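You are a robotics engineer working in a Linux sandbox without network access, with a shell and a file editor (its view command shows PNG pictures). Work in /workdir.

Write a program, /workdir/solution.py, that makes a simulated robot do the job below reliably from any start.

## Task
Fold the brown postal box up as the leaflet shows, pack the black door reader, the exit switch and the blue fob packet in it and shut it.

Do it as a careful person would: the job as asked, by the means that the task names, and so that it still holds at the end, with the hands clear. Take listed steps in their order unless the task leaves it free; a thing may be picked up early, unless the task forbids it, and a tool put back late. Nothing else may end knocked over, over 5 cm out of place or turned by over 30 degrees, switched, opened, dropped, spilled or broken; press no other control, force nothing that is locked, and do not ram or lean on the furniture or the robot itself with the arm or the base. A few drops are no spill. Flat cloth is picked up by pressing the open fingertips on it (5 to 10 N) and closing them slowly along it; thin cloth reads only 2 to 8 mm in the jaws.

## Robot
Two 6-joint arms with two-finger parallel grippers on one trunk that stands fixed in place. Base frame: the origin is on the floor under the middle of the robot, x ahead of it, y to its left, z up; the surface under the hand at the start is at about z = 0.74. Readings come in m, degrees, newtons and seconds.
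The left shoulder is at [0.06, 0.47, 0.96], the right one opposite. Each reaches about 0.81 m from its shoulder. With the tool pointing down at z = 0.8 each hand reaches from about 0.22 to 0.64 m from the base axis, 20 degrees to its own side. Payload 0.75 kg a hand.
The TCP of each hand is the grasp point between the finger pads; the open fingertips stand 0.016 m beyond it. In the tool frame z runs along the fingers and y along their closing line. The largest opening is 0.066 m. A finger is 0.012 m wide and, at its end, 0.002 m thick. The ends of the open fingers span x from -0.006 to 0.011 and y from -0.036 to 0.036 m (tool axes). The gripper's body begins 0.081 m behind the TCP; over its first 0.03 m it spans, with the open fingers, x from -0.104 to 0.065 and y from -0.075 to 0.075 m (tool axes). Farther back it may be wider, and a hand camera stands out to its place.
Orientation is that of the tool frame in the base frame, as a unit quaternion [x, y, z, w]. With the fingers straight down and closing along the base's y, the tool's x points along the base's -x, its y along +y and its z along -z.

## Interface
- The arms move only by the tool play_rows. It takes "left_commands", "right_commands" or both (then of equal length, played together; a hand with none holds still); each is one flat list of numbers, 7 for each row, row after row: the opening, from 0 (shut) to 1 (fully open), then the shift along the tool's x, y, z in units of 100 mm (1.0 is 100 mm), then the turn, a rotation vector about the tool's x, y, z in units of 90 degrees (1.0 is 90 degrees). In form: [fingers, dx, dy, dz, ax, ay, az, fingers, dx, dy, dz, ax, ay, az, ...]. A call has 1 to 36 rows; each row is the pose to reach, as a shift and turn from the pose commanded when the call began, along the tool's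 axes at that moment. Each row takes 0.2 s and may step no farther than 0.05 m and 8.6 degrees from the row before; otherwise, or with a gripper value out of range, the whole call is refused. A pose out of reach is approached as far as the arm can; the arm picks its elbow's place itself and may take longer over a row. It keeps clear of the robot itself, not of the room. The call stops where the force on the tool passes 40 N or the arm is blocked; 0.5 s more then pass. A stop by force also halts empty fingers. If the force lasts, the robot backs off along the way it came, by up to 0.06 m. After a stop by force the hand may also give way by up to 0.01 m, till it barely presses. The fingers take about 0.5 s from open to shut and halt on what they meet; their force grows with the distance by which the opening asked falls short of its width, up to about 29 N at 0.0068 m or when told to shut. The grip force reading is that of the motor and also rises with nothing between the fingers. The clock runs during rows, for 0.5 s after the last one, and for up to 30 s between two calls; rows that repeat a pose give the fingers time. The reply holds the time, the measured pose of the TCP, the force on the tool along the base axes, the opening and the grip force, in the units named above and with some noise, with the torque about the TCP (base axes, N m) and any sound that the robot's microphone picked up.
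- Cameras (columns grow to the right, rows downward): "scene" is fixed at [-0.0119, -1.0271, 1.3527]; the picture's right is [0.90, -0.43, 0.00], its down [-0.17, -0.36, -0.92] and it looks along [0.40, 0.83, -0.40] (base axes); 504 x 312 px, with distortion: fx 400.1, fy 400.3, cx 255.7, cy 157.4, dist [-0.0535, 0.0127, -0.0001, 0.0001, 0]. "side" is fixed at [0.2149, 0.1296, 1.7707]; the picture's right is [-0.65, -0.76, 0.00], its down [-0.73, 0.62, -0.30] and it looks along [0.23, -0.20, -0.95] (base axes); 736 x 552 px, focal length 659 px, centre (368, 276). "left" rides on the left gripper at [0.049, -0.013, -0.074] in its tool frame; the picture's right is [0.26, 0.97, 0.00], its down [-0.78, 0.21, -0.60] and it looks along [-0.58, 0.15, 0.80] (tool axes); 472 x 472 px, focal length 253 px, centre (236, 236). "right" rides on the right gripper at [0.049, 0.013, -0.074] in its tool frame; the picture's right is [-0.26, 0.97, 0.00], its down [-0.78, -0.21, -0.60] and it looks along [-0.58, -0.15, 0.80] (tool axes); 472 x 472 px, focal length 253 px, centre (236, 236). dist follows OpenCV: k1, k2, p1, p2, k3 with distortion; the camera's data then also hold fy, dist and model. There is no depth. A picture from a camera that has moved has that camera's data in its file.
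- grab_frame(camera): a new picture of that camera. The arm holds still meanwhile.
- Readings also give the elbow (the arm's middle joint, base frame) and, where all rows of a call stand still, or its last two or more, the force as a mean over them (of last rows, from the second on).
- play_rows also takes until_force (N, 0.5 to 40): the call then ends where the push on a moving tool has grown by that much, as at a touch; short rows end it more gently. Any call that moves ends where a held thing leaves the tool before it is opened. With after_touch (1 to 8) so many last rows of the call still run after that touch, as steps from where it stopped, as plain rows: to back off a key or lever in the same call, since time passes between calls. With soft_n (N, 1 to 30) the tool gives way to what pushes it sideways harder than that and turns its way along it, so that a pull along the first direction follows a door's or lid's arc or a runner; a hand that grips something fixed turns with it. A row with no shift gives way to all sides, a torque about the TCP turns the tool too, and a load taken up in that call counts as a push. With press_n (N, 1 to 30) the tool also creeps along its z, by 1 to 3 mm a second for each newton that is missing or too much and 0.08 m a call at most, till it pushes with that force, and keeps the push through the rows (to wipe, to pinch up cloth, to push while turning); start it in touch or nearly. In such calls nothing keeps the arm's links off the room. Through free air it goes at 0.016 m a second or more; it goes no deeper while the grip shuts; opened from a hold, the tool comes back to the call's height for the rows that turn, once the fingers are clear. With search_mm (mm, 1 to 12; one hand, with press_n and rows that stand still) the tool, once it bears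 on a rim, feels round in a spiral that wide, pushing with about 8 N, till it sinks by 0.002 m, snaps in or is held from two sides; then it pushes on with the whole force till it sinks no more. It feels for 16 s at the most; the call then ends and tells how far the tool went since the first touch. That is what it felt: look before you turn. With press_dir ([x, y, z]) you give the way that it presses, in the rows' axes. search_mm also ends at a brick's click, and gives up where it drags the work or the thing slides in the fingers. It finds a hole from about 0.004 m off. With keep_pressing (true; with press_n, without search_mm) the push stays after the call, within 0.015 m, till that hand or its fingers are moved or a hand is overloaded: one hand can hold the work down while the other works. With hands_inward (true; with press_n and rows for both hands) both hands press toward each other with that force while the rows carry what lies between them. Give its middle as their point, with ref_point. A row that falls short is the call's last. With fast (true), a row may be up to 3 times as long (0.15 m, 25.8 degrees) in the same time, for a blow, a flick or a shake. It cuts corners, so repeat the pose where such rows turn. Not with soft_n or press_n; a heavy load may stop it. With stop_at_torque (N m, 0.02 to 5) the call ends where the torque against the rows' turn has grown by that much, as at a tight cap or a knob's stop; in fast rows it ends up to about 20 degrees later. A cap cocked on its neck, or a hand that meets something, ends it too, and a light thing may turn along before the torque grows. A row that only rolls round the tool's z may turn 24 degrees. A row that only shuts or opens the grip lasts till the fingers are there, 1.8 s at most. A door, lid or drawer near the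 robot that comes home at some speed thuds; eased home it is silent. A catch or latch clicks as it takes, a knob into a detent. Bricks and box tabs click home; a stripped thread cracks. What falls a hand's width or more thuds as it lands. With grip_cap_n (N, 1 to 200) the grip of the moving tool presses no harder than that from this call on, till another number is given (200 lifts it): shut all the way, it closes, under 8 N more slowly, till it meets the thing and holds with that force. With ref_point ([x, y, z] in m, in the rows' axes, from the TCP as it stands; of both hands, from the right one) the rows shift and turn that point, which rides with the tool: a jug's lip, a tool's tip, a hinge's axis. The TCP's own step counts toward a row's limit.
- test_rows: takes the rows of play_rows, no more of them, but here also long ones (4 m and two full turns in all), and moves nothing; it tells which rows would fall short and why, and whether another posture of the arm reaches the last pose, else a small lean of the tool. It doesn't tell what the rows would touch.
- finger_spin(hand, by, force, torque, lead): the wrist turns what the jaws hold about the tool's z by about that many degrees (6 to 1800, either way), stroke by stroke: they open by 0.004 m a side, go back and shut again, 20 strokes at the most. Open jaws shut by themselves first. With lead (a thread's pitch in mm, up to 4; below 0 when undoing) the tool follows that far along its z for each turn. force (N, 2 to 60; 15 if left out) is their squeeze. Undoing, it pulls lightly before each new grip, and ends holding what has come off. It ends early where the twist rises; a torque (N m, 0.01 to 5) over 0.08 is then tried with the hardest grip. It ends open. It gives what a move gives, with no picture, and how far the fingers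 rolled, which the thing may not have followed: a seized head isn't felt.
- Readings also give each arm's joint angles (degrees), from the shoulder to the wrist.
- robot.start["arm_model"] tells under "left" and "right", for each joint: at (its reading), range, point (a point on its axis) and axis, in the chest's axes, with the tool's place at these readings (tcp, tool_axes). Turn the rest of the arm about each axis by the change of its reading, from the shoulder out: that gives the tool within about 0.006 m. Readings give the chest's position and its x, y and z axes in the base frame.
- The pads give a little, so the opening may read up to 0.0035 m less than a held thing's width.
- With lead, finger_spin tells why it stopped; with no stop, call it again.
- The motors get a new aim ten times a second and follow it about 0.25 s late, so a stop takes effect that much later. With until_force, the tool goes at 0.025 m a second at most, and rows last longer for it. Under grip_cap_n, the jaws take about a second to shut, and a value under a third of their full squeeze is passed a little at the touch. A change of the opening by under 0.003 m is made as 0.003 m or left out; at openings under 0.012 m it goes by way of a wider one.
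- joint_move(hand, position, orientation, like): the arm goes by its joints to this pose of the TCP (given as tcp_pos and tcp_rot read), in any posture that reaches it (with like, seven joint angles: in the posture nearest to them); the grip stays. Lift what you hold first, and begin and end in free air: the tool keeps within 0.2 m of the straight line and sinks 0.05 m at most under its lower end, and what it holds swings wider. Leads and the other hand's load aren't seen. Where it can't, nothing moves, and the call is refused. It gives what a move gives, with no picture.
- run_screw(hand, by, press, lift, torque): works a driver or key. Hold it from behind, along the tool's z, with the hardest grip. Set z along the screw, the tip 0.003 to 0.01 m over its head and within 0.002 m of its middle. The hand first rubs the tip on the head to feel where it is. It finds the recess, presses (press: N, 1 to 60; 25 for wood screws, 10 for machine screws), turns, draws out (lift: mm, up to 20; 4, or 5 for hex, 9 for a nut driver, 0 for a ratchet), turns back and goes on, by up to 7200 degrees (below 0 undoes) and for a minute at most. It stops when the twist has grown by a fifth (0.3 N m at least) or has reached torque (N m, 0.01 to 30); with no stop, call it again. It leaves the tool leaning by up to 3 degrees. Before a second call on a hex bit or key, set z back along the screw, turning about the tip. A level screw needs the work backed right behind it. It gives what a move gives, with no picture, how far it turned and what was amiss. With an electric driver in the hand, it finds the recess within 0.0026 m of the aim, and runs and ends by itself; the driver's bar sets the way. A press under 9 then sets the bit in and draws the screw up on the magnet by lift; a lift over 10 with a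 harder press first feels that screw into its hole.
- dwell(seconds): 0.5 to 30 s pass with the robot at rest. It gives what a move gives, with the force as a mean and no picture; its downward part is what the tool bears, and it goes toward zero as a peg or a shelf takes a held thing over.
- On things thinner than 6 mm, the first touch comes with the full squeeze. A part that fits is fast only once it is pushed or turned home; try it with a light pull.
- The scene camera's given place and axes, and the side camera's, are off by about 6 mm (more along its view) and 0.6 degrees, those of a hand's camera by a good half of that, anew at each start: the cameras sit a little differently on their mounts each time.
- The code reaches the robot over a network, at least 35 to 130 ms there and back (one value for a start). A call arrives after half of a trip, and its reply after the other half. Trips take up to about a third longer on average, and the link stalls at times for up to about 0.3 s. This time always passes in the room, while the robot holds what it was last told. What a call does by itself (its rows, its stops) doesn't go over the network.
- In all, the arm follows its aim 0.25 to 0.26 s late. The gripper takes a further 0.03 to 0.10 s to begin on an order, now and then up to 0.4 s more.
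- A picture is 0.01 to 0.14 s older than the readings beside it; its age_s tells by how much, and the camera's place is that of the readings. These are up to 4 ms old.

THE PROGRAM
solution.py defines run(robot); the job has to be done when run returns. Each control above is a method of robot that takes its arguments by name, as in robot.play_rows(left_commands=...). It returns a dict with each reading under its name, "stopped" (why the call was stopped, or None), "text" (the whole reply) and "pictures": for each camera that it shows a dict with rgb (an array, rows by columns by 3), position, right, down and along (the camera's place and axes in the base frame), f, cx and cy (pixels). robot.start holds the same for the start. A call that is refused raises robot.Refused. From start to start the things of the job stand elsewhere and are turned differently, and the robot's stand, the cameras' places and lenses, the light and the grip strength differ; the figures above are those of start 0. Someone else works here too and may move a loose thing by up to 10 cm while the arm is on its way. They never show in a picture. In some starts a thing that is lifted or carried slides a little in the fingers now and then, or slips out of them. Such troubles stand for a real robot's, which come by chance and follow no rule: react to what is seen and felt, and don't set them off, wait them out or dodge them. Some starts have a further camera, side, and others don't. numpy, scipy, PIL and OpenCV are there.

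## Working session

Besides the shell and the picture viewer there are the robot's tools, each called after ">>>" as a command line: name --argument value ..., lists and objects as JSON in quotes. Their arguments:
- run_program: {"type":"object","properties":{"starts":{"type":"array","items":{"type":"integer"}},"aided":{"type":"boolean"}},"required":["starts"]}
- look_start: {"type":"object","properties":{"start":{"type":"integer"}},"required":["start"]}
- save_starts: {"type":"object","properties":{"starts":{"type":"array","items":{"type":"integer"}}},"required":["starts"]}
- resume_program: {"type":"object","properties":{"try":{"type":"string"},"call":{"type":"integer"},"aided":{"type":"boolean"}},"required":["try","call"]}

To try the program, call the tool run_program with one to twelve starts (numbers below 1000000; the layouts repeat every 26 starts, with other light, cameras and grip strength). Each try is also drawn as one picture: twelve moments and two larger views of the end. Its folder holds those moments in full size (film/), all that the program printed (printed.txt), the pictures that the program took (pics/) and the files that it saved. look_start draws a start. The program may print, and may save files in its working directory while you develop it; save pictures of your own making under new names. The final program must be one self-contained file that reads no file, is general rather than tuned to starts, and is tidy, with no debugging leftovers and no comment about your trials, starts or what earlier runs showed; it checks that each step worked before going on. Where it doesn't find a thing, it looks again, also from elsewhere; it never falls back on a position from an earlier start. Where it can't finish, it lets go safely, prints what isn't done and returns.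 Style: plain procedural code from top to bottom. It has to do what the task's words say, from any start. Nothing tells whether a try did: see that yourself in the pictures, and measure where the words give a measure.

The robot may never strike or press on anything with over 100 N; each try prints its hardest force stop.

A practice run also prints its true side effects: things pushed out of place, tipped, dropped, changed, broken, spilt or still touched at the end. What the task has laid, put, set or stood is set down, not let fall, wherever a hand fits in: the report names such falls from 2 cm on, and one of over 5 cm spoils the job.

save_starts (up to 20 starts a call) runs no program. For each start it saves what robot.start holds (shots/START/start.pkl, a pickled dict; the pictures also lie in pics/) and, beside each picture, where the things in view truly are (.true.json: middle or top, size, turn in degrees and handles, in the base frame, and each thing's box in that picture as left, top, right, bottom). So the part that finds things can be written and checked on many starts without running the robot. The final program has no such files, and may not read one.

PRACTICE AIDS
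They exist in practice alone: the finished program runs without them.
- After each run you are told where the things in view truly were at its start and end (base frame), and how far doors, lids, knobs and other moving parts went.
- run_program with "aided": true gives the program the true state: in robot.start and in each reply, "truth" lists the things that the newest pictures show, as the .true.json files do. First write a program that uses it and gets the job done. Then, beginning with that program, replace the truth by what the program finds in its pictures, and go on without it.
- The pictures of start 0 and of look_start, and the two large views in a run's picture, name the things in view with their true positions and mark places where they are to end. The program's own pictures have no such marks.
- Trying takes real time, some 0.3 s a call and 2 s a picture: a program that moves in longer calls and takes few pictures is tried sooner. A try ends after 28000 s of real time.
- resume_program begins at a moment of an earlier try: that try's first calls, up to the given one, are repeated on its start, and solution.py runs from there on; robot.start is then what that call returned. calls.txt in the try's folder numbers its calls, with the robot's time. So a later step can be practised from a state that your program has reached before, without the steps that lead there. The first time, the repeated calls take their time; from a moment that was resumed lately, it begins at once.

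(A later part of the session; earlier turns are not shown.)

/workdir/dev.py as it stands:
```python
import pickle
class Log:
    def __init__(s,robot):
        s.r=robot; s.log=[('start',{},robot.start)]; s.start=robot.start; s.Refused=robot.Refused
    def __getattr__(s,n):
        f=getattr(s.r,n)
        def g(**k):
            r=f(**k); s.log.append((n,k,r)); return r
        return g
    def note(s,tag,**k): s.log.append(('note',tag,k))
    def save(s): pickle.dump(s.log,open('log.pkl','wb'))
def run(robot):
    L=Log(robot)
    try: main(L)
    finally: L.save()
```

```bash
cd /workdir; ls; ls src runs; wc -l src/*.py cal.py; cat build.sh
```

```text
__pycache__
an1.py
an2.py
an3.py
an4.py
an5.py
base.py
build.sh
cal.py
dev.py
e1.py
e2.py
e3.py
e4.py
e5.py
e6.py
e7.py
fit0.py
kin0.py
mv0.py
pics
runs
shots
solution.py
src
start0
vis.py
runs:
003_start4
004_start4
004_start9
005_start9
006_start13
007_start22
008_start22
009_start22
010_start22

src:
a_base.py
b_arm.py
c_move.py
d_see.py
dev.py
e_blank.py
   81 src/a_base.py
   48 src/b_arm.py
  123 src/c_move.py
  123 src/d_see.py
   33 src/dev.py
   89 src/e_blank.py
   38 cal.py
  535 total
#!/bin/bash
# build.sh exp.py [run_dir mark]
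cd /workdir
cat src/[a-z]_*.py > solution.py
if [ -n "$2" ]; then python3 - "$2" "$3" >> solution.py <<'PY'
import pickle,sys,base64
L=pickle.load(open(sys.argv[1]+'/log.pkl','rb'))
m=[r for n,k,r in L if n=='note' and k=='mark' and r['name']==sys.argv[2]][-1]
print('STATE =',repr(base64.b64encode(m['state']).decode())); print('N0 =',m['n']); print('resume call',m['n'],file=sys.stderr)
PY
fi
cat src/dev.py $1 >> solution.py
python3 -m py_compile solution.py
```

```bash
cd /workdir; cat src/a_base.py src/b_arm.py src/c_move.py
```

```text
from types import SimpleNamespace

import cv2
import numpy as np
from scipy.spatial.transform import Rotation

HANDS = ('left', 'right')
JOINTS = [0, 1, 3, 4, 5, 6]
DOWN = np.diag([-1.0, 1.0, -1.0])
MM = 0.001
TABLE = 0.74
CARD = 3 * MM
JAWS = 0.066

job = SimpleNamespace()
arms = {}


class Trouble(Exception):
    """A step of the job could not be done."""


# ---------------------------------------------------------------- geometry

def turn(vector):
    return cv2.Rodrigues(np.array(vector, float))[0]


def rotvec(R):
    return Rotation.from_matrix(R).as_rotvec()


def rot(axis, degrees):
    return turn(np.eye(3)['xyz'.index(axis)] * np.radians(degrees))


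def frame(p=(0, 0, 0), R=np.eye(3)):
    T = np.eye(4)
    T[:3, :3], T[:3, 3] = R, p
    return T


def inv(T):
    return frame(-T[:3, :3].T @ T[:3, 3], T[:3, :3].T)


def apply(T, points):
    return np.asarray(points, float) @ T[:3, :3].T + T[:3, 3]


def nudge(twist):
    return frame(twist[:3], turn(twist[3:]))


def twist_of(T):
    return np.r_[T[:3, 3], rotvec(T[:3, :3])]


def hinge(point, axis, radians):
    R = turn(np.asarray(axis, float) * radians)
    return frame(point - R @ point, R)


def blend(A, B, share):
    R = A[:3, :3] @ turn(share * rotvec(A[:3, :3].T @ B[:3, :3]))
    return frame(A[:3, 3] + share * (B[:3, 3] - A[:3, 3]), R)


def unit(v):
    v = np.asarray(v, float)
    return v / np.linalg.norm(v, axis=-1, keepdims=True)


def squared_up(R):
    u, _, v = np.linalg.svd(R)
    return u @ v


def cross(a, b):
    return a[..., [1, 2, 0]] * b[..., [2, 0, 1]] - a[..., [2, 0, 1]] * b[..., [1, 2, 0]]


# ---------------------------------------------------------------- arms

def set_up_arms(start):
    for hand in HANDS:
        model, chest = start['arm_model'][hand], np.array(start['chest position'])
        arms[hand] = SimpleNamespace(
            at=np.radians(model['at'])[JOINTS], limits=np.radians(model['range'])[JOINTS],
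            points=np.array(model['point'])[JOINTS] + chest, axes=unit(np.array(model['axis'])[JOINTS]),
            tool=frame(model['tcp'] + chest, squared_up(np.transpose(model['tool_axes']))),
            offsets=np.zeros(6), mount=np.zeros(6), grip=start[hand + '_grip_width'] / JAWS, bias=np.zeros(6))
    take_readings(start)
    for arm in arms.values():
        aim_at_reading(arm)


def forward(arm, q):
    """Tool pose and Jacobian at these joint angles."""
    T, points, axes = np.eye(4), np.empty((6, 3)), np.empty((6, 3))
    for j in range(6):
        points[j], axes[j] = apply(T, arm.points[j]), T[:3, :3] @ arm.axes[j]
        T = T @ hinge(arm.points[j], arm.axes[j], q[j] - arm.at[j])
    T = T @ arm.tool
    return T, np.vstack([cross(axes, T[:3, 3] - points).T, axes.T])


def solve(arm, T, q):
    """Joint angles near q that give the pose T, and the error that is left."""
    for _ in range(25):
        reached, J = forward(arm, q)
        error = np.r_[T[:3, 3] - reached[:3, 3], rotvec(T[:3, :3] @ reached[:3, :3].T)]
        if np.abs(error).max() < 2e-5:
            break
        step = np.linalg.solve(J.T @ J + 1e-6 * np.eye(6), J.T @ error)
        q = q + step * min(1, 0.4 / np.abs(step).max())
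    return q, np.abs(error).max()


def take_readings(reply):
    job.reply = reply
    for hand, arm in arms.items():
        arm.read = frame(reply[hand + '_tcp_pos'], Rotation.from_quat(reply[hand + '_tcp_rot']).as_matrix())
        arm.q = np.radians(reply[hand + '_joint angles'])[JOINTS]
        reached, J = forward(arm, arm.q)
        arm.q[:3] += np.linalg.solve(J[:3, :3], arm.read[:3, 3] - reached[:3, 3])
        arm.pose = forward(arm, arm.q + arm.offsets)[0]
        arm.width = reply[hand + '_grip_width']
        arm.force = np.array(reply[hand + '_wrist_force'])

DEADBAND = np.radians([0.33, 0.6, 0.35, 0.12, 0.12, 0.12])
STIFFNESS = np.array([43.0, 240.0, 220.0, 10.0, 90.0, 10.0])


def command_for(arm, q, push):
    """The joint command that brings a soft joint with friction to q while the tool pushes with a force."""
    moving = np.abs(q - arm.turned_at) > np.radians(0.08)
    arm.heading = np.where(moving, np.sign(q - arm.turned_at), arm.heading)
    arm.turned_at = np.where(moving, q, arm.turned_at)
    load = forward(arm, q)[1][:3].T @ push / STIFFNESS if np.any(push) else 0
    return q + arm.bias + DEADBAND * arm.heading + load


def way(T=None, grip=None, push=None):
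    """A waypoint: true tool pose, opening in m and the force to push with. What is left out stays."""
    return SimpleNamespace(T=T, grip=grip, push=push)


def plan_rows(paths, step):
    rows = {hand: [] for hand in paths}
    for i in range(max(len(path) for path in paths.values())):
        legs, count = {}, 1
        for hand, path in paths.items():
            arm, goal = arms[hand], path[min(i, len(path) - 1)]
            legs[hand] = [(arm.aim, arm.aim if goal.T is None else goal.T),
                          (arm.grip, arm.grip if goal.grip is None else goal.grip / JAWS),
                          (arm.push, arm.push if goal.push is None else np.array(goal.push, float))]
            change = twist_of(inv(arm.aim) @ legs[hand][0][1])
            count = max(count, np.linalg.norm(change[:3]) / step,
                        np.degrees(np.linalg.norm(change[3:])) / min(6, step * 600),
                        np.linalg.norm(arm.push - legs[hand][2][1]) / 2)
        count = int(np.ceil(count - 1e-6))
        for hand, (poses, grips, pushes) in legs.items():
            arm = arms[hand]
            for share in np.arange(1, count + 1) / count:
                arm.aim = blend(*poses, share)
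                arm.grip = grips[0] + share * (grips[1] - grips[0])
                arm.push = pushes[0] + share * (pushes[1] - pushes[0])
                q, error = solve(arm, arm.aim, arm.aim_q + arm.offsets)
                if error > 1e-3:
                    raise Trouble(f'the {hand} hand cannot reach {arm.aim[:3, 3].round(3)}')
                arm.aim_q = q - arm.offsets
                rows[hand].append((forward(arm, command_for(arm, arm.aim_q, arm.push))[0], arm.grip))
    return rows


def send(rows, **options):
    """Plays rows of (commanded pose, opening), split so that they keep within the limits of a call."""
    fine = {hand: [] for hand in rows}
    last = {hand: arms[hand].sent for hand in rows}
    for i in range(len(next(iter(rows.values())))):
        changes = [twist_of(inv(last[hand]) @ rows[hand][i][0]) for hand in rows]
        count = 1 + int(max(max(np.linalg.norm(c[:3]) / 0.045, np.linalg.norm(c[3:]) / 0.135) for c in changes))
        for hand in rows:
            T, grip = rows[hand][i]
            fine[hand] += [(blend(last[hand], T, (k + 1) / count), grip) for k in range(count)]
            last[hand] = T
    while next(iter(fine.values())):
        count = min(36, len(next(iter(fine.values()))))
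        for hand in fine:
            turns = [np.linalg.norm(twist_of(inv(arms[hand].sent) @ T)[3:]) for T, _ in fine[hand][:count]]
            count = next((k for k, angle in enumerate(turns) if angle > 2), count)
        commands = {}
        for hand in fine:
            flat, back = [], inv(arms[hand].sent)
            for T, grip in fine[hand][:count]:
                change = twist_of(back @ T)
                flat += [np.clip(grip, 0, 1), *change[:3] * 10, *change[3:] / (np.pi / 2)]
            commands[hand + '_commands'] = [float(v) for v in flat]
            arms[hand].sent, fine[hand] = T, fine[hand][count:]
        take_readings(job.robot.play_rows(**commands, **options))
        if job.reply['stopped']:
            for hand in rows:
                aim_at_reading(arms[hand])
            return


def aim_at_reading(arm):
    arm.sent, arm.aim, arm.aim_q, arm.turned_at = arm.read, arm.pose, arm.q.copy(), arm.q.copy()
    arm.heading, arm.push = np.zeros(6), np.zeros(3)


def move(step=0.03, rest=0, options=None, **paths):
    """Moves one hand or both through their waypoints, in step."""
    paths = {hand: path if isinstance(path, list) else [path] for hand, path in paths.items()}
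    rows = plan_rows(paths, step)
    send({hand: steps + steps[-1:] * rest for hand, steps in rows.items()}, **(options or {}))


def miss(hand):
    arm = arms[hand]
    return np.r_[arm.aim[:3, 3] - arm.pose[:3, 3], rotvec(arm.aim[:3, :3] @ arm.pose[:3, :3].T)]


def learn(hand, gain=0.7, free=()):
    """Takes the hand's miss into its joint bias, except along the directions left free."""
    arm, error = arms[hand], miss(hand)
    for direction in free:
        error[:3] -= unit(direction) * (error[:3] @ unit(direction))
    J = forward(arm, arm.q + arm.offsets)[1]
    change = np.linalg.solve(J.T @ J + 1e-5 * np.eye(6), J.T @ error)
    arm.bias = np.clip(arm.bias + gain * change, -0.1, 0.1)
    arm.heading = np.where(np.abs(change) > np.radians(0.1), np.sign(change), arm.heading)
    return np.linalg.norm(error[:3]) + 0.03 * np.linalg.norm(error[3:])


def settle(*hands, within=1.3 * MM, tries=4, free=()):
    """Corrects the command until the hands stand where they are meant to."""
    for _ in range(tries):
        off = []
        for hand in hands:
            arm = arms[hand]
            before = arm.bias, arm.heading
            if learn(hand, free=free) > within:
                off.append(hand)
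            else:
                arm.bias, arm.heading = before
        if not off:
            return True
        move(**{hand: way() for hand in off})
    return False
```

```bash
cd /workdir; cat src/d_see.py src/e_blank.py src/dev.py cal.py
```

```text
# ---------------------------------------------------------------- cameras

def camera_pose(picture):
    return frame(picture['position'], squared_up(np.transpose([picture['right'], picture['down'], picture['along']])))


def shot_of(picture, hand=None):
    """A picture together with what is needed to tell where its camera truly was."""
    shot = SimpleNamespace(rgb=picture['rgb'].astype(np.float32), hand=hand, given=camera_pose(picture),
                           f=picture['f'], centre=np.array([picture['cx'], picture['cy']]),
                           dist=picture.get('dist', np.zeros(5)))
    if hand:
        arm = arms[hand]
        shot.q, shot.width = arm.q.copy(), arm.width
        shot.on_tool = inv(forward(arm, arm.q)[0]) @ shot.given
    return shot


def look(camera):
    picture = job.robot.grab_frame(camera=camera)['pictures'][camera]
    return shot_of(picture, camera if camera in HANDS else None)


def camera_of(shot):
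    if not shot.hand:
        return shot.given
    arm = arms[shot.hand]
    return forward(arm, shot.q + arm.offsets)[0] @ shot.on_tool @ nudge(arm.mount)


def pixels(shot, points):
    """Pixel places of points given in the camera's axes."""
    flat = points[..., :2] / np.maximum(points[..., 2:], 1e-3)
    r2 = np.minimum((flat ** 2).sum(-1, keepdims=True), 2)
    return shot.centre + shot.f * flat * (1 + shot.dist[0] * r2 + shot.dist[1] * r2 ** 2)


def sample(image, places):
    """The image's values at these pixel places; NaN outside it."""
    flat = (places - 0.5).astype(np.float32).reshape(-1, 2)
    grid = np.vstack([flat, np.zeros((-len(flat) % 512 + 512, 2), np.float32)]).reshape(-1, 512, 2)
    values = cv2.remap(image, grid[..., 0], grid[..., 1], cv2.INTER_LINEAR, borderValue=(np.nan,) * 4)
    return values.reshape(-1, *image.shape[2:])[:len(flat)].reshape(places.shape[:-1] + image.shape[2:])


def edge_normals(shot, points, along, outward):
    """Pixel places of edge points and the edges' outward normals in the picture."""
    at = pixels(shot, points)
    tangent = pixels(shot, points + along * 1e-3) - at
    normal = unit(tangent[:, ::-1] * [1, -1] + 1e-9)
    sign = np.sign(((pixels(shot, points + outward * 1e-3) - at) * normal).sum(1))
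    return at, normal * np.where(sign < 0, -1, 1)[:, None]


def find_steps(image, at, normal, reach):
    """Along each normal, the offset at which the image falls most, and by how much."""
    steps = np.arange(-reach - 1.5, reach + 1.6, 0.5)
    values = sample(image, at[:, None] + steps[None, :, None] * normal[:, None])
    fall, steps = np.nan_to_num(values[:, :-4] - values[:, 4:]), steps[2:-2]
    best = 1 + np.argmax((fall * (1 - 0.3 * np.abs(steps) / reach))[:, 1:-1], 1)
    a, b, c = (fall[np.arange(len(best)), best + k] for k in (-1, 0, 1))
    offset = steps[best] + 0.5 * np.clip(0.5 * (a - c) / np.minimum(a - 2 * b + c, -1e-9), -1, 1)
    return offset, np.where((a > 0) & (c > 0), b, 0)


def pixel_rates(shot, points, normal):
    """How far edge points move along their normals in the picture when they shift in the camera's axes."""
    depth = points[:, 2:]
    return shot.f / depth * np.c_[normal, -(normal * points[:, :2]).sum(1) / depth[:, 0]]


def robust_step(J, offset, prior, pull, scale):
    """Least squares that discounts outliers; gives the step and the weights."""
    step = np.zeros(J.shape[1])
    for share in (4, 2, 1.5, 1, 1, 1):
        weight = 1 / (1 + ((offset - J @ step) / (scale * share)) ** 2) ** 2
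        step = np.linalg.solve((J.T * weight) @ J / scale ** 2 + prior, (J.T * weight) @ offset / scale ** 2 + pull)
    return step, weight


def fit_camera(shot, image, camera, edges, reaches, least, spread):
    """Fits the camera's pose to model edges. Gives the pose, its information matrix and the points that fit."""
    first, prior = camera, np.diag(1 / np.square(spread))
    for reach in reaches:
        points, along, outward = edges(camera, reach)
        back = inv(camera)
        points, along, outward = apply(back, points), along @ back[:3, :3].T, outward @ back[:3, :3].T
        at, normal = edge_normals(shot, points, along, outward)
        offset, strength = find_steps(image, at, normal, reach)
        seen = (strength > least) & (points[:, 2] > 0.03)
        rates = pixel_rates(shot, points[seen], normal[seen])
        J = -np.c_[rates, cross(points[seen], rates)]
        scale = 0.5 + reach / 8
        step, weight = robust_step(J, offset[seen], prior, prior @ twist_of(inv(camera) @ first), scale)
        camera = camera @ nudge(step)
    return camera, (J.T * weight) @ J / scale ** 2, int((weight > 0.3).sum())


def finger_edges(width):
    near, far = np.array([8.1, 0.8, 18.4]) * MM, np.array([-1.9, 0.45, 17.4]) * MM
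    lines = [(near, near + np.array([5.3, 10.5, -25]) * MM, [1, 0.3, 0.6], np.linspace(0.1, 1, 10)),
             (near, far, [0, -1, 1], np.linspace(0.25, 0.75, 6)),
             (far, far + np.array([-8.8, 2.3, -25]) * MM, [0, -1, 0], np.linspace(0.1, 1, 10))]
    rows = [((a + (b - a) * share + [0, width / 2, 0]) * mirror, unit(b - a) * mirror, unit(out) * mirror)
            for mirror in np.array([[1, 1, 1], [1, -1, 1]]) for a, b, out, shares in lines for share in shares]
    return [np.array(column) for column in zip(*rows)]


def brightness(shot):
    return cv2.GaussianBlur(shot.rgb.max(2), (0, 0), 0.7)


def sight_fingers(shot):
    """Where the camera sits on the tool, by the open fingertips in its picture."""
    light = brightness(shot)
    image = -np.minimum(light / np.percentile(light, 80), 0.9)
    edges = finger_edges(shot.width)
    camera, information, count = fit_camera(
        shot, image, shot.on_tool @ nudge(arms[shot.hand].mount), lambda camera, reach: edges,
        (20, 12, 6, 3, 2), 0.12, [0.004] * 3 + [0.007] * 3)
    return twist_of(inv(shot.on_tool) @ camera), information, count


# ---------------------------------------------------------------- the flat blank

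OUTLINE = [(0, 183), (33, 183), (35, 186), (65, 186), (67, 183), (86, 183), (88.5, 136), (88.5, 129.5), (92.5, 129.5),
           (92.5, 138.5), (127, 138.5), (138, 118), (138, 78.5), (139.5, 78.5), (139.5, -78.5), (138, -78.5),
           (138, -113), (127, -133.5), (90, -133.5), (90, -136), (98, -139), (110, -150), (120, -165), (127.5, -180),
           (127.5, -260.5), (88, -275), (88, -282.5), (82, -283), (71, -322), (0, -322)]
SLOT = [(69, 72.5), (69, 78), (31.5, 78), (31.5, 72.5), (69, 72.5)]


def points_along(corners, spacing=4.0):
    """Points along the longer sides of a clockwise polygon (mm), with their directions and outward normals."""
    rows = []
    for a, b in zip(np.array(corners[:-1], float), np.array(corners[1:], float)):
        length, (dx, dy) = np.linalg.norm(b - a), unit(b - a)
        if length > 10:
            for s in np.linspace(4, length - 4, int(length / spacing)):
                rows.append(((a[0] + dx * s) * MM, (a[1] + dy * s) * MM, 0, dx, dy, 0, -dy, dx, 0))
    return np.array(rows).reshape(-1, 3, 3)


def blank_edges(camera, reach):
    rows = points_along(OUTLINE)
    if reach < 8:
        rows = np.vstack([rows, points_along(SLOT)])
    points, along, outward = np.vstack([rows, rows * [-1, 1, 1]]).transpose(1, 0, 2)
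    points[:, 2] = np.where(((camera[:3, 3] - points) * outward).sum(1) > 0, 0, CARD)
    return points, along, outward


def brownness(shot):
    """High on card, low on the table's top, NaN on the robot's dark parts."""
    light = brightness(shot)
    level = np.percentile(light, 80)
    image = cv2.GaussianBlur((shot.rgb[..., 0] - shot.rgb[..., 1]) / level, (0, 0), 0.7)
    image[cv2.dilate((light < 0.4 * level).astype(np.uint8), np.ones((5, 5), np.uint8)) > 0] = np.nan
    return image


def sight_blank(shot, reaches):
    camera, information, count = fit_camera(
        shot, brownness(shot), inv(job.box) @ camera_of(shot), blank_edges, reaches, 0.1,
        np.array([0.001] * 3 + [0.004] * 3) * reaches[0])
    return SimpleNamespace(hand=shot.hand, q=shot.q, on_tool=shot.on_tool, camera=camera,
                           information=information, count=count)


def box_frame(x, y, yaw):
    return frame([x, y, TABLE], turn([0, 0, yaw]))


def place_of(T):
    return np.array([T[0, 3], T[1, 3], np.arctan2(T[1, 0], T[0, 0])])


def root_of(information, noise):
    """Square root of an information matrix after this much more noise."""
    blurred = np.linalg.solve(np.eye(6) + information @ np.diag(np.square(noise)), information)
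    values, vectors = np.linalg.eigh((blurred + blurred.T) / 2)
    return (vectors * np.sqrt(np.maximum(values, 0))).T


def calibrate(sights, fingers, rough):
    """Fits the joints' zero errors, the hand cameras' mounts and the blank's place to all sights of it."""
    roots = [root_of(s.information, [0.6 * MM] * 3 + [0.002] * 3) for s in sights]
    finger_roots = [root_of(information, [0.4 * MM] * 3 + [0.005] * 3) for _, _, information in fingers]
    spread = np.tile([0.02, 0.015, 0.015, 0.04, 0.04, 0.05] + [0.003] * 3 + [0.005] * 3, 2)

    def errors(values):
        job.box = box_frame(*values[24:])
        for hand, part in zip(HANDS, values[:24].reshape(2, 12)):
            arms[hand].offsets, arms[hand].mount = part[:6], part[6:]
        parts = [values[:24] / spread, (values[24:] - rough) / [0.01, 0.01, 0.03]]
        parts += [root @ twist_of(inv(job.box @ s.camera) @ camera_of(s)) for s, root in zip(sights, roots)]
        parts += [root @ (arms[hand].mount - mount) for (hand, mount, _), root in zip(fingers, finger_roots)]
        return np.concatenate(parts)

    values = np.concatenate([np.r_[arms[hand].offsets, arms[hand].mount] for hand in HANDS] + [place_of(job.box)])
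    for _ in range(3):
        error = errors(values)
        J = np.transpose([(errors(values + 1e-6 * e) - error) / 1e-6 for e in np.eye(27)])
        weight = np.r_[np.ones(27), 1 / (1 + (error[27:] / max(3, 3 * np.median(np.abs(error[27:])))) ** 2)]
        values = values - np.linalg.solve((J.T * weight) @ J, (J.T * weight) @ error)
    error = errors(values)
    take_readings(job.reply)
    for arm in arms.values():
        arm.aim = forward(arm, arm.aim_q + arm.offsets)[0]
    return np.sqrt(np.mean(error[27:] ** 2))


import pickle, time
np.set_printoptions(precision=1,suppress=True,linewidth=170)
class Log:
    def __init__(s,robot):
        s.r=robot; s.log=[('start',{},robot.start)]; s.start=robot.start; s.Refused=robot.Refused; s.n=globals().get('N0',0)
    def __getattr__(s,n):
        f=getattr(s.r,n)
        def g(**k):
            r=f(**k); s.n+=1; s.log.append((n,k,r)); return r
        return g
    def note(s,tag,**k): s.log.append(('note',tag,k))
    def save(s): pickle.dump(s.log,open('log.pkl','wb'))
def truth(r=None):
    return {t['name'].replace('brown postal box','').strip():t for t in (r or job.reply).get('truth',[])}
OUT=[]
def say(*a):
    s=' '.join(str(x) for x in a); OUT.append(f'[{job.robot.n}] '+s)
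def mark(tag):
    st=pickle.dumps(({k:v for k,v in vars(job).items() if k not in('robot','reply','shots')},arms))
    job.robot.note('mark',name=tag,n=job.robot.n,state=st); say('MARK',tag)
def restore(robot):
    import base64
    j,a=pickle.loads(base64.b64decode(STATE)); vars(job).update(j); arms.update(a); job.reply=robot.start; job.shots=[]
def run(robot):
    L=Log(robot); job.robot=L
    try:
        if 'STATE' in globals(): restore(L)
        main(L)
    except Exception:
        import traceback; say(traceback.format_exc()); print('EXC')
    finally:
        L.save(); open('out.txt','w').write('\n'.join(OUT)+'\n')
def az_of(h,p):
    s=arms[h].points[1]; return np.degrees(np.arctan2(p[1]-s[1],p[0]-s[0]))
def calib():
    b=truth()['']['centre']; rough=np.array([b[0],b[1],0]); job.box=box_frame(*rough)
    sights=[];fingers=[]
    move(left=way(frame([0.33,0.33,0.98],DOWN),JAWS),right=way(frame([0.33,-0.33,0.98],DOWN),JAWS))
    views={'left':[(-0.07,0.02,0.2,0,-15,0),(-0.07,0.08,0.11,0,0,-50),(0.03,0.13,0.1,0,0,-110),(0.0,0.1,0.06,10,0,20),(-0.05,-0.05,0.08,10,0,40)],
           'right':[(-0.08,-0.24,0.19,0,-15,40),(-0.1,-0.26,0.10,15,0,20),(-0.03,-0.3,0.08,10,0,110),(-0.1,-0.16,0.07,25,0,-20),(-0.06,-0.18,0.06,25,0,70)]}
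    for h in HANDS:
        for i,(x,y,z,lean,pitch,yaw) in enumerate(views[h]):
            p=apply(job.box,[x,y,z]); az=az_of(h,p)
            R=rot('z',az)@rot('y',-lean)@rot('z',yaw-az)@rot('y',-pitch)@DOWN
            move(**{h:way(frame(p,R))},rest=1)
            shot=look(h)
            m,info,n=sight_fingers(shot)
            if n>25: fingers.append((h,m,info))
            s=sight_blank(shot,(40,40,25,15,8,4,3) if i==0 else (20,10,5,3,3)); sights.append(s)
            rms=calibrate(sights,fingers,rough)
            if i==4: say(h,n,m[:3]*1000,s.count,round(rms,2),np.degrees(arms[h].offsets),arms[h].mount[:3]*1000,(place_of(job.box)-rough)*1000,'miss',miss(h)[:3]*1000)
        move(**{h:way(frame([0.33,0.33 if h=='left' else -0.33,0.95],DOWN))})

TIP=np.array([0.003,0,0.0168])
def tip_at(p,R,side=0,w=0):
    """pose with a fingertip at box point p (mm); R in box axes"""
    return job.box@frame(np.array(p)*MM-R@(TIP+[0,side*w/2,0]),R)
def tips(h):
    a=arms[h]; return (apply(inv(job.box)@a.pose,[TIP+[0,s*a.width/2,0] for s in (-1,1)])*1000).round(1).tolist()
def st(tag,h,*names):
    T=truth(); b=T.get('')
    say(tag,tips(h),'w',round(arms[h].width*1000,1),'F',arms[h].force,'g',job.reply[h+'_grasp_force'],{n:T[n]['now'] for n in names if n in T},b and (b['centre'],b['yaw'],b.get('tilt')),job.reply['stopped'] or '',*[l for l in job.reply['text'].split('\n') if 'sound' in l or 'hear' in l])
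def lean(h,p,deg,yaw):
    """tool leaning away from its shoulder by deg, yaw = heading of tool -x; in box axes"""
    az=az_of(h,apply(job.box,np.array(p)*MM))
    return job.box[:3,:3].T@rot('z',az)@rot('y',-deg)@rot('z',yaw-az)@DOWN
def pin(h,p,R,force=8):
    x,y=p
    move(**{h:[way(tip_at([x,y,70],R),0),way(tip_at([x,y,10],R))]}); settle(h,within=2*MM)
    move(step=0.005,**{h:[way(tip_at([x,y,3],R)),way(push=[0,0,-force])]})
```

```bash
cd /workdir; cat e6.py e7.py; cat runs/010_start22/out.txt; cat shots/22/pics/*side*.true.json | head -c 5000
```

```text
def main(robot):
    h='left'; a=arms[h]; N=('right side','right front ear')
    pin('right',(0,-70),lean('right',[0,-70,0],28,55),10); st('pin','right')
    R0=rot('z',-90)@DOWN
    def R(th): return rot('y',th-90)@R0
    Y=30
    def P(x,z): return tip_at([x,Y,z],R(60),-1,JAWS)
    move(left=[way(P(-146,60),JAWS),way(P(-146,6))]); settle(h); st(f'above',h,*N)
    move(left=way(P(-146,1.3)),step=0.004); st('down',h,*N)
    move(left=[way(P(-139,1.3)),way(push=[4,0,0])],step=0.004); st('in',h,*N)
    for x,z in ((-139,5),(-137,9),(-133,12)):
        move(left=way(P(x,z)),step=0.004); st('up',h,*N)
    look(h)
    def G(th,r,off,w):
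        u=np.array([-np.cos(np.radians(th)),0,np.sin(np.radians(th))]); n=np.array([u[2],0,-u[0]])
        return tip_at(np.array([-91.5,Y,1.5])+u*r+n*off,R(th),0,w)
    move(left=way(P(-120,12),push=[0,0,0]),step=0.004); st('under',h,*N)
    move(left=way(P(-105,19)),step=0.004); st('under',h,*N)
    move(left=[way(G(60,22,8,0),0.02),way(G(60,22,0,0),0)],step=0.004); st('pinch',h,*N)
    cur=60
    for th in (60,90,110,130):
        if th!=cur:
            move(left=[way(G(t,22,0,0)) for t in np.linspace(cur,th,8)[1:]],step=0.004)
        settle(h,tries=2); st(f'at {th}',h,*N)
        move(left=way(G(th,22,0,0),JAWS),rest=2); st('open',h,*N)
        move(left=way(G(th,60,0,0))); st('off',h,*N)
        job.reply=robot.dwell(seconds=5); st('dwell',h,*N)
        cur=truth()['right side']['now']
        if cur<45:
            move(left=[way(P(-150,60)),way(P(-150,8)),way(P(-120,12)),way(P(-105,19))],step=0.01); cur=60
        else: 
            move(left=[way(G(cur,65,0,0)),way(G(cur,22,0,0))],step=0.01)
        move(left=[way(G(cur,22,0,0),0)],rest=2); st('pinch',h,*N)
def main(robot):
    h='left'; a=arms[h]; N=('right side','right front ear')
    pin('right',(-112,-65),lean('right',[-112,-65,0],30,70),10); st('pin','right')
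    def R(th): return rot('x',th-90)@DOWN
    X=-113
    def P(y,z): return tip_at([X,y,z],R(60),1,JAWS)
    move(left=[way(P(145,60),JAWS),way(P(145,6))]); settle(h); st(f'above',h,*N)
    move(left=way(P(145,1.3)),step=0.004); st('down',h,*N)
    move(left=[way(P(138,1.3)),way(push=[0,-4,0])],step=0.004); st('in',h,*N)
    for y,z in ((138,4),(138,7),(137,10),(136,14),(135,18),(132,22),(130,26)):
        move(left=way(P(y,z)),step=0.004); st('up',h,*N)
    look(h)
    move(left=way(P(150,26),push=[0,0,0]),step=0.01); st('back',h,*N)
    move(left=way(P(150,2)),step=0.01); settle(h)
    def G(th,r,off,w):
        u=np.array([0,np.cos(np.radians(th)),np.sin(np.radians(th))]); n=np.array([0,-u[2],u[1]])
        return tip_at(np.array([X,78.5,1.5])+u*r+n*off,R(th),0,w)
    move(left=way(P(130,2),push=[0,0,0]),step=0.004); st('under',h,*N)
    move(left=way(P(115,14)),step=0.004); st('under',h,*N)
    move(left=way(P(105,20)),step=0.004); st('under',h,*N)
    move(left=way(P(95,24)),step=0.004); st('under',h,*N)
    move(left=[way(G(60,30,8,0),0.02),way(G(60,30,0,0),0)],step=0.004); st('pinch',h,*N)
    cur=60
    for th in (60,90,110):
        if th!=cur:
            move(left=[way(G(t,30,0,0)) for t in np.linspace(cur,th,8)[1:]],step=0.004)
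        settle(h,tries=2); st(f'at {th}',h,*N)
        move(left=way(G(th,30,0,0),JAWS),rest=2); st('open',h,*N)
        move(left=way(G(th,75,0,0))); st('off',h,*N)
        job.reply=robot.dwell(seconds=5); st('dwell',h,*N)
        cur=truth()['right front ear']['now']
        if cur<55:
            move(left=[way(P(150,60)),way(P(150,4)),way(P(115,8)),way(P(95,24))],step=0.01); cur=60
        else: 
            move(left=[way(G(cur,75,0,0)),way(G(cur,30,0,0))],step=0.01)
        move(left=[way(G(cur,30,0,0),0)],rest=2); st('pinch',h,*N)
[32] pin [[-110.6, -63.8, 6.3], [-110.6, -63.8, 6.3]] w 0.0 F [-2.  -3.9 13.1] g 23.8 {} ([0.45, 0.15, 0.742], -180.0, 0) 
[35] above [[-113.7, 87.8, 38.8], [-113.7, 145.1, 6.1]] w 66.0 F [ 0.  -0.7  0.5] g 0.0 {'right side': -0.0, 'right front ear': 0.0} ([0.45, 0.15, 0.742], -180.0, 0) 
[36] down [[-114.1, 87.6, 34.2], [-114.8, 144.7, 1.1]] w 66.0 F [ 0.9 -0.4  2.1] g 0.1 {'right side': -0.0, 'right front ear': 0.0} ([0.45, 0.15, 0.742], -180.0, 0) 
[37] in [[-112.6, 80.7, 33.6], [-114.0, 137.8, 0.6]] w 66.0 F [-2.7 11.4  5.2] g 0.3 {'right side': -0.0, 'right front ear': -0.0} ([0.45, 0.149, 0.742], 180.0, 0) 
[38] up [[-112.0, 80.1, 36.6], [-112.8, 137.2, 3.5]] w 66.0 F [-0.7  9.9 -3.1] g 0.0 {'right side': -0.0, 'right front ear': 2.7} ([0.45, 0.149, 0.742], 180.0, 0) 
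[39] up [[-111.7, 80.0, 40.5], [-112.7, 137.1, 7.4]] w 66.0 F [ 0.2  8.3 -1.4] g 0.0 {'right side': -0.0, 'right front ear': 6.5} ([0.45, 0.149, 0.742], 180.0, 0) 
[40] up [[-111.2, 79.6, 44.5], [-112.2, 136.6, 11.3]] w 66.0 F [-0.9  8.8 -1.2] g 0.4 {'right side': -0.0, 'right front ear': 10.1} ([0.451, 0.148, 0.742], 179.0, 0) 
[41] up [[-110.8, 79.3, 47.8], [-112.0, 136.3, 14.5]] w 66.0 F [-0.3  7.6 -1.7] g 0.0 {'right side': -0.0, 'right front ear': 13.3} ([0.451, 0.148, 0.742], 179.0, 0) 
[42] up [[-118.9, 67.7, 54.0], [-118.5, 124.4, 20.3]] w 66.0 F [-0.9  0.  -1.3] g 0.0 {'right side': -0.0, 'right front ear': 0.1} ([0.451, 0.148, 0.742], 179.0, 0) 
[43] up [[-117.7, 64.5, 58.1], [-117.7, 121.1, 24.2]] w 66.0 F [-0.6  0.1 -2.1] g 0.0 {'right side': -0.0, 'right front ear': 0.1} ([0.451, 0.148, 0.742], 179.0, 0) 
[44] up [[-117.4, 62.4, 62.6], [-117.4, 118.9, 28.7]] w 66.0 F [-0.3  0.4 -1.4] g 0.0 {'right side': -0.0, 'right front ear': 0.1} ([0.451, 0.148, 0.742], 179.0, 0) 
[46] back [[-115.9, 92.6, 58.9], [-116.4, 149.8, 25.9]] w 66.0 F [ 1.7 -1.  -1.4] g 0.0 {'right side': -0.0, 'right front ear': 0.1} ([0.451, 0.148, 0.742], 179.0, 0) 
[52] under [[-110.9, 80.6, 33.1], [-111.9, 138.0, 0.6]] w 66.0 F [-5.7  9.1  6.5] g 0.4 {'right side': -0.0, 'right front ear': 0.0} ([0.451, 0.148, 0.742], 179.0, 0) 
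[53] under [[-105.2, 79.0, 40.9], [-107.1, 136.8, 9.0]] w 66.0 F [-0.9 15.5  0.4] g 0.0 {'right side': -0.0, 'right front ear': 8.3} ([0.453, 0.145, 0.742], 178.0, 0) 
[54] under [[-99.7, 71.2, 49.8], [-101.7, 128.9, 17.9]] w 66.0 F [-1.3 16.5  1.7] g 0.5 {'right side': -0.0, 'right front ear': 16.7} ([0.456, 0.137, 0.742], 177.0, 0) 
[55] under [[-97.4, 63.3, 54.2], [-99.5, 121.0, 22.2]] w 66.0 F [-0.5 18.7  3.7] g 0.7 {'right side': 0.0, 'right front ear': 21.0} ([0.458, 0.13, 0.742], 177.0, 0) 
[56] pinch [[-112.4, 93.0, 27.9], [-112.4, 93.0, 27.9]] w 0.0 F [-0.1 -0.6  0.6] g 25.9 {'right side': -0.0, 'right front ear': 3.9} ([0.458, 0.129, 0.742], 177.0, 0) 
[56] at 60 [[-112.4, 93.0, 27.9], [-112.4, 93.0, 27.9]] w 0.0 F [-0.1 -0.6  0.6] g 25.9 {'right side': -0.0, 'right front ear': 3.9} ([0.458, 0.129, 0.742], 177.0, 0) 
[57] open [[-112.7, 65.1, 43.3], [-113.0, 122.2, 10.2]] w 66.0 F [0.1 0.  0.5] g 0.1 {'right side': -0.0, 'right front ear': 3.9} ([0.458, 0.129, 0.742], 177.0, 0) 
[58] off [[-112.1, 86.6, 83.8], [-111.7, 143.7, 50.6]] w 66.0 F [ 2.1 -0.9 -1.7] g 0.0 {'right side': -0.0, 'right front ear': 3.9} ([0.458, 0.13, 0.742], 177.0, 0) 
[59] dwell [[-112.1, 86.6, 83.8], [-111.7, 143.7, 50.6]] w 66.0 F [ 2.1 -0.9 -1.7] g 0.0 {'right side': -0.0, 'right front ear': 3.9} ([0.458, 0.13, 0.742], 177.0, 0) 
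[61] pinch [[-111.9, 92.5, 28.3], [-111.9, 92.5, 28.3]] w 0.0 F [ 0.3 -0.7  0.7] g 25.5 {'right side': -0.0, 'right front ear': 3.2} ([0.458, 0.13, 0.742], 177.0, 0) 
[64] at 90 [[-113.2, 77.8, 31.2], [-113.2, 77.8, 31.2]] w 0.0 F [0.5 0.2 1.7] g 25.7 {'right side': -0.0, 'right front ear': 3.2} ([0.458, 0.13, 0.742], 177.0, 0) 
[65] open [[-113.8, 45.8, 30.0], [-113.7, 111.8, 30.1]] w 66.0 F [ 1.  -0.4 -0.3] g 0.1 {'right side': -0.0, 'right front ear': 3.2} ([0.458, 0.13, 0.742], 177.0, 0) 
[66] off [[-112.9, 44.5, 77.2], [-112.7, 110.5, 77.2]] w 66.0 F [ 0.1  0.5 -1.4] g 0.0 {'right side': -0.0, 'right front ear': 3.2} ([0.458, 0.13, 0.742], 177.0, 0) 
[67] dwell [[-112.9, 44.5, 77.2], [-112.7, 110.5, 77.2]] w 66.0 F [ 0.1  0.5 -1.4] g 0.1 {'right side': -0.0, 'right front ear': 3.2} ([0.458, 0.13, 0.742], 177.0, 0) 
[69] pinch [[-113.8, 91.2, 26.7], [-113.8, 91.2, 26.7]] w 0.0 F [-0.3 -0.9  1.1] g 25.2 {'right side': -0.0, 'right front ear': 4.1} ([0.462, 0.12, 0.742], 175.0, 0) 
[72] at 110 [[-110.0, 70.1, 30.0], [-110.0, 70.1, 30.0]] w 0.0 F [-2.5  2.6  0.7] g 25.6 {'right side': -0.0, 'right front ear': 4.1} ([0.462, 0.12, 0.742], 175.0, 0) 
[73] open [[-109.8, 39.2, 18.8], [-110.2, 101.2, 41.6]] w 66.0 F [-2.1  2.3  1.6] g 0.0 {'right side': -0.0, 'right front ear': 4.1} ([0.462, 0.12, 0.742], 175.0, 0) 
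[74] off [[-113.8, 30.0, 51.3], [-114.4, 91.4, 75.6]] w 66.0 F [ -1.3   2.4 -10.6] g 0.1 {'right side': -0.0, 'right front ear': 4.1} ([0.461, 0.121, 0.742], 175.0, 0) 
[75] dwell [[-113.8, 30.0, 51.3], [-114.4, 91.4, 75.6]] w 66.0 F [ -1.3   2.4 -10.6] g 0.1 {'right side': -0.0, 'right front ear': 4.1} ([0.461, 0.121, 0.742], 175.0, 0) 
[77] pinch [[-109.5, 91.8, 28.9], [-109.5, 91.8, 28.9]] w 0.0 F [0.5 0.2 0.7] g 26.0 {'right side': -0.0, 'right front ear': 4.1} ([0.461, 0.121, 0.742], 175.0, 0) 
{"time_s": 0.0, "things": [{"name": "brown postal box", "centre": [0.45, 0.15, 0.741], "size": [0.183, 0.163, 0.003], "yaw": -180.0, "tilt": 0, "foot_top_z": [0.74, 0.743], "box": [203, 300, 315, 430]}, {"name": "black door reader", "centre": [0.512, -0.274, 0.757], "size": [0.09, 0.044, 0.018], "yaw": -86.0, "tilt": 0, "foot_top_z": [0.748, 0.766], "box": [364, 167, 398, 198]}, {"name": "brown postal box inside", "top": [0.45, 0.148, 0.743], "size": [0.156, 0.126], "yaw": -180.0}, {"name": "exit switch", "centre": [0.427, -0.279, 0.757], "size": [0.07, 0.044, 0.018], "yaw": -86.0, "tilt": 0, "foot_top_z": [0.748, 0.766], "box": [403, 177, 440, 216]}, {"name": "blue fob packet", "centre": [0.344, -0.284, 0.756], "size": [0.07, 0.045, 0.017], "yaw": -86.0, "tilt": 0, "foot_top_z": [0.748, 0.765], "box": [439, 196, 478, 237]}, {"name": "brown postal box lid flap", "centre": [0.45, -0.153, 0.741], "handles": [[0.45, -0.165, 0.741]], "moves": "turns", "axis": [-1.0, 0.0, 0.0], "pivot": [0.45, -0.133, 0.741], "now": 0.0, "shut_open": [90.0, 0.0], "box": [333, 213, 410, 270]}, {"name": "order board", "centre": [0.422, -0.279, 0.744], "size": [0.14, 0.26, 0.008], "yaw": -86.0, "tilt": 0, "foot_top_z": [0.74, 0.748], "box": [348, 145, 499, 260]}, {"name": "brown postal box right back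 ear", "centre": [0.335, 0.044, 0.741], "handles": [[0.339, 0.024, 0.741]], "moves": "turns", "axis": [-1.0, 0.0, 0.0], "pivot": [0.334, 0.071, 0.741], "now": 0.0, "shut_open": [90.0, 0.0], "box": [354, 335, 375, 372]}, {"name": "brown postal box right side", "centre": [0.334, 0.15, 0.741], "moves": "turns", "axis": [0.0, 1.0, 0.0], "pivot": [0.359, 0.15, 0.741], "now": 0.0, "shut_open": [90.0, 0.0], "box": [285, 368, 362, 444]}, {"name": "brown postal box back wall", "centre": [0.45, 0.044, 0.741], "moves": "turns", "axis": [-1.0, 0.0, 0.0], "pivot": [0.45, 0.068, 0.741], "now": -0.0, "shut_open": [90.0, 0.0], "box": [263, 281, 358, 341]}, {"name": "brown postal box lid", "centre": [0.45, -0.057, 0.741], "moves": "turns", "axis": [-1.0, 0.0, 0.0], "pivot": [0.45, 0.02, 0.741], "now": 0.0, "shut_open": [90.0, 0.0], "box": [281, 223, 405, 305]}, {"name": "brown postal box right lid wing", "centre": [0.345, -0.06, 0.741], "handles": [[0.331, -0.071, 0.741]], "moves": "turns", "axis": [0.0, 1.0, 0.0], "pivot": [0.363, -0.057, 0.741], "now": 0.0, "shut_open": [90.0, 0.0], "box": [373, 275, 416, 333]}, {"name": "brown postal box right front ear", "centre": [0.334, 0.257, 0.741], "handles": [[0.339, 0.28, 0.741]], "moves": "turns", "axis": [1.0, 0.0, 0.0], "pivot": [0.334, 0.228, 0.741], "now": -0.0, "shut_open": [90.0, 0.0], "box": [264, 430, 306, 470]}, {"name": "brown postal box left lid wing", "centre": [0.555, -0.06, 0.741], "handles": [[0.569, -0.071, 0.741]], "moves": "turns", "axis": [0.0, -1.0, 0.0], "pivot": [0.537, -0.057, 0.741], "now": 0.0, "shut_open": [90.0, 0.0], "box": [278, 221, 328, 279]}, {"name": "brown postal box front wall", "centre": [0.45, 0.255, 0.741], "moves": "turns", "axis": [1.0, 0.0, 0.0], "pivot": [0.45, 0.231, 0.741], "now": -0.0, "shut_open":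 [90.0, 0.0], "box": [184, 369, 284, 454]}, {"name": "brown postal box left back ear", "centre": [0.565, 0.044, 0.741], "handles": [[0.556, 0.024, 0.741]], "moves": "turns", "axis": [-1.0, 0.0, 0.0], "pivot": [0.566, 0.071, 0.741], "now": 0.0, "shut_open": [90.0, 0.0], "box": [242, 269, 279, 300]}]}
```

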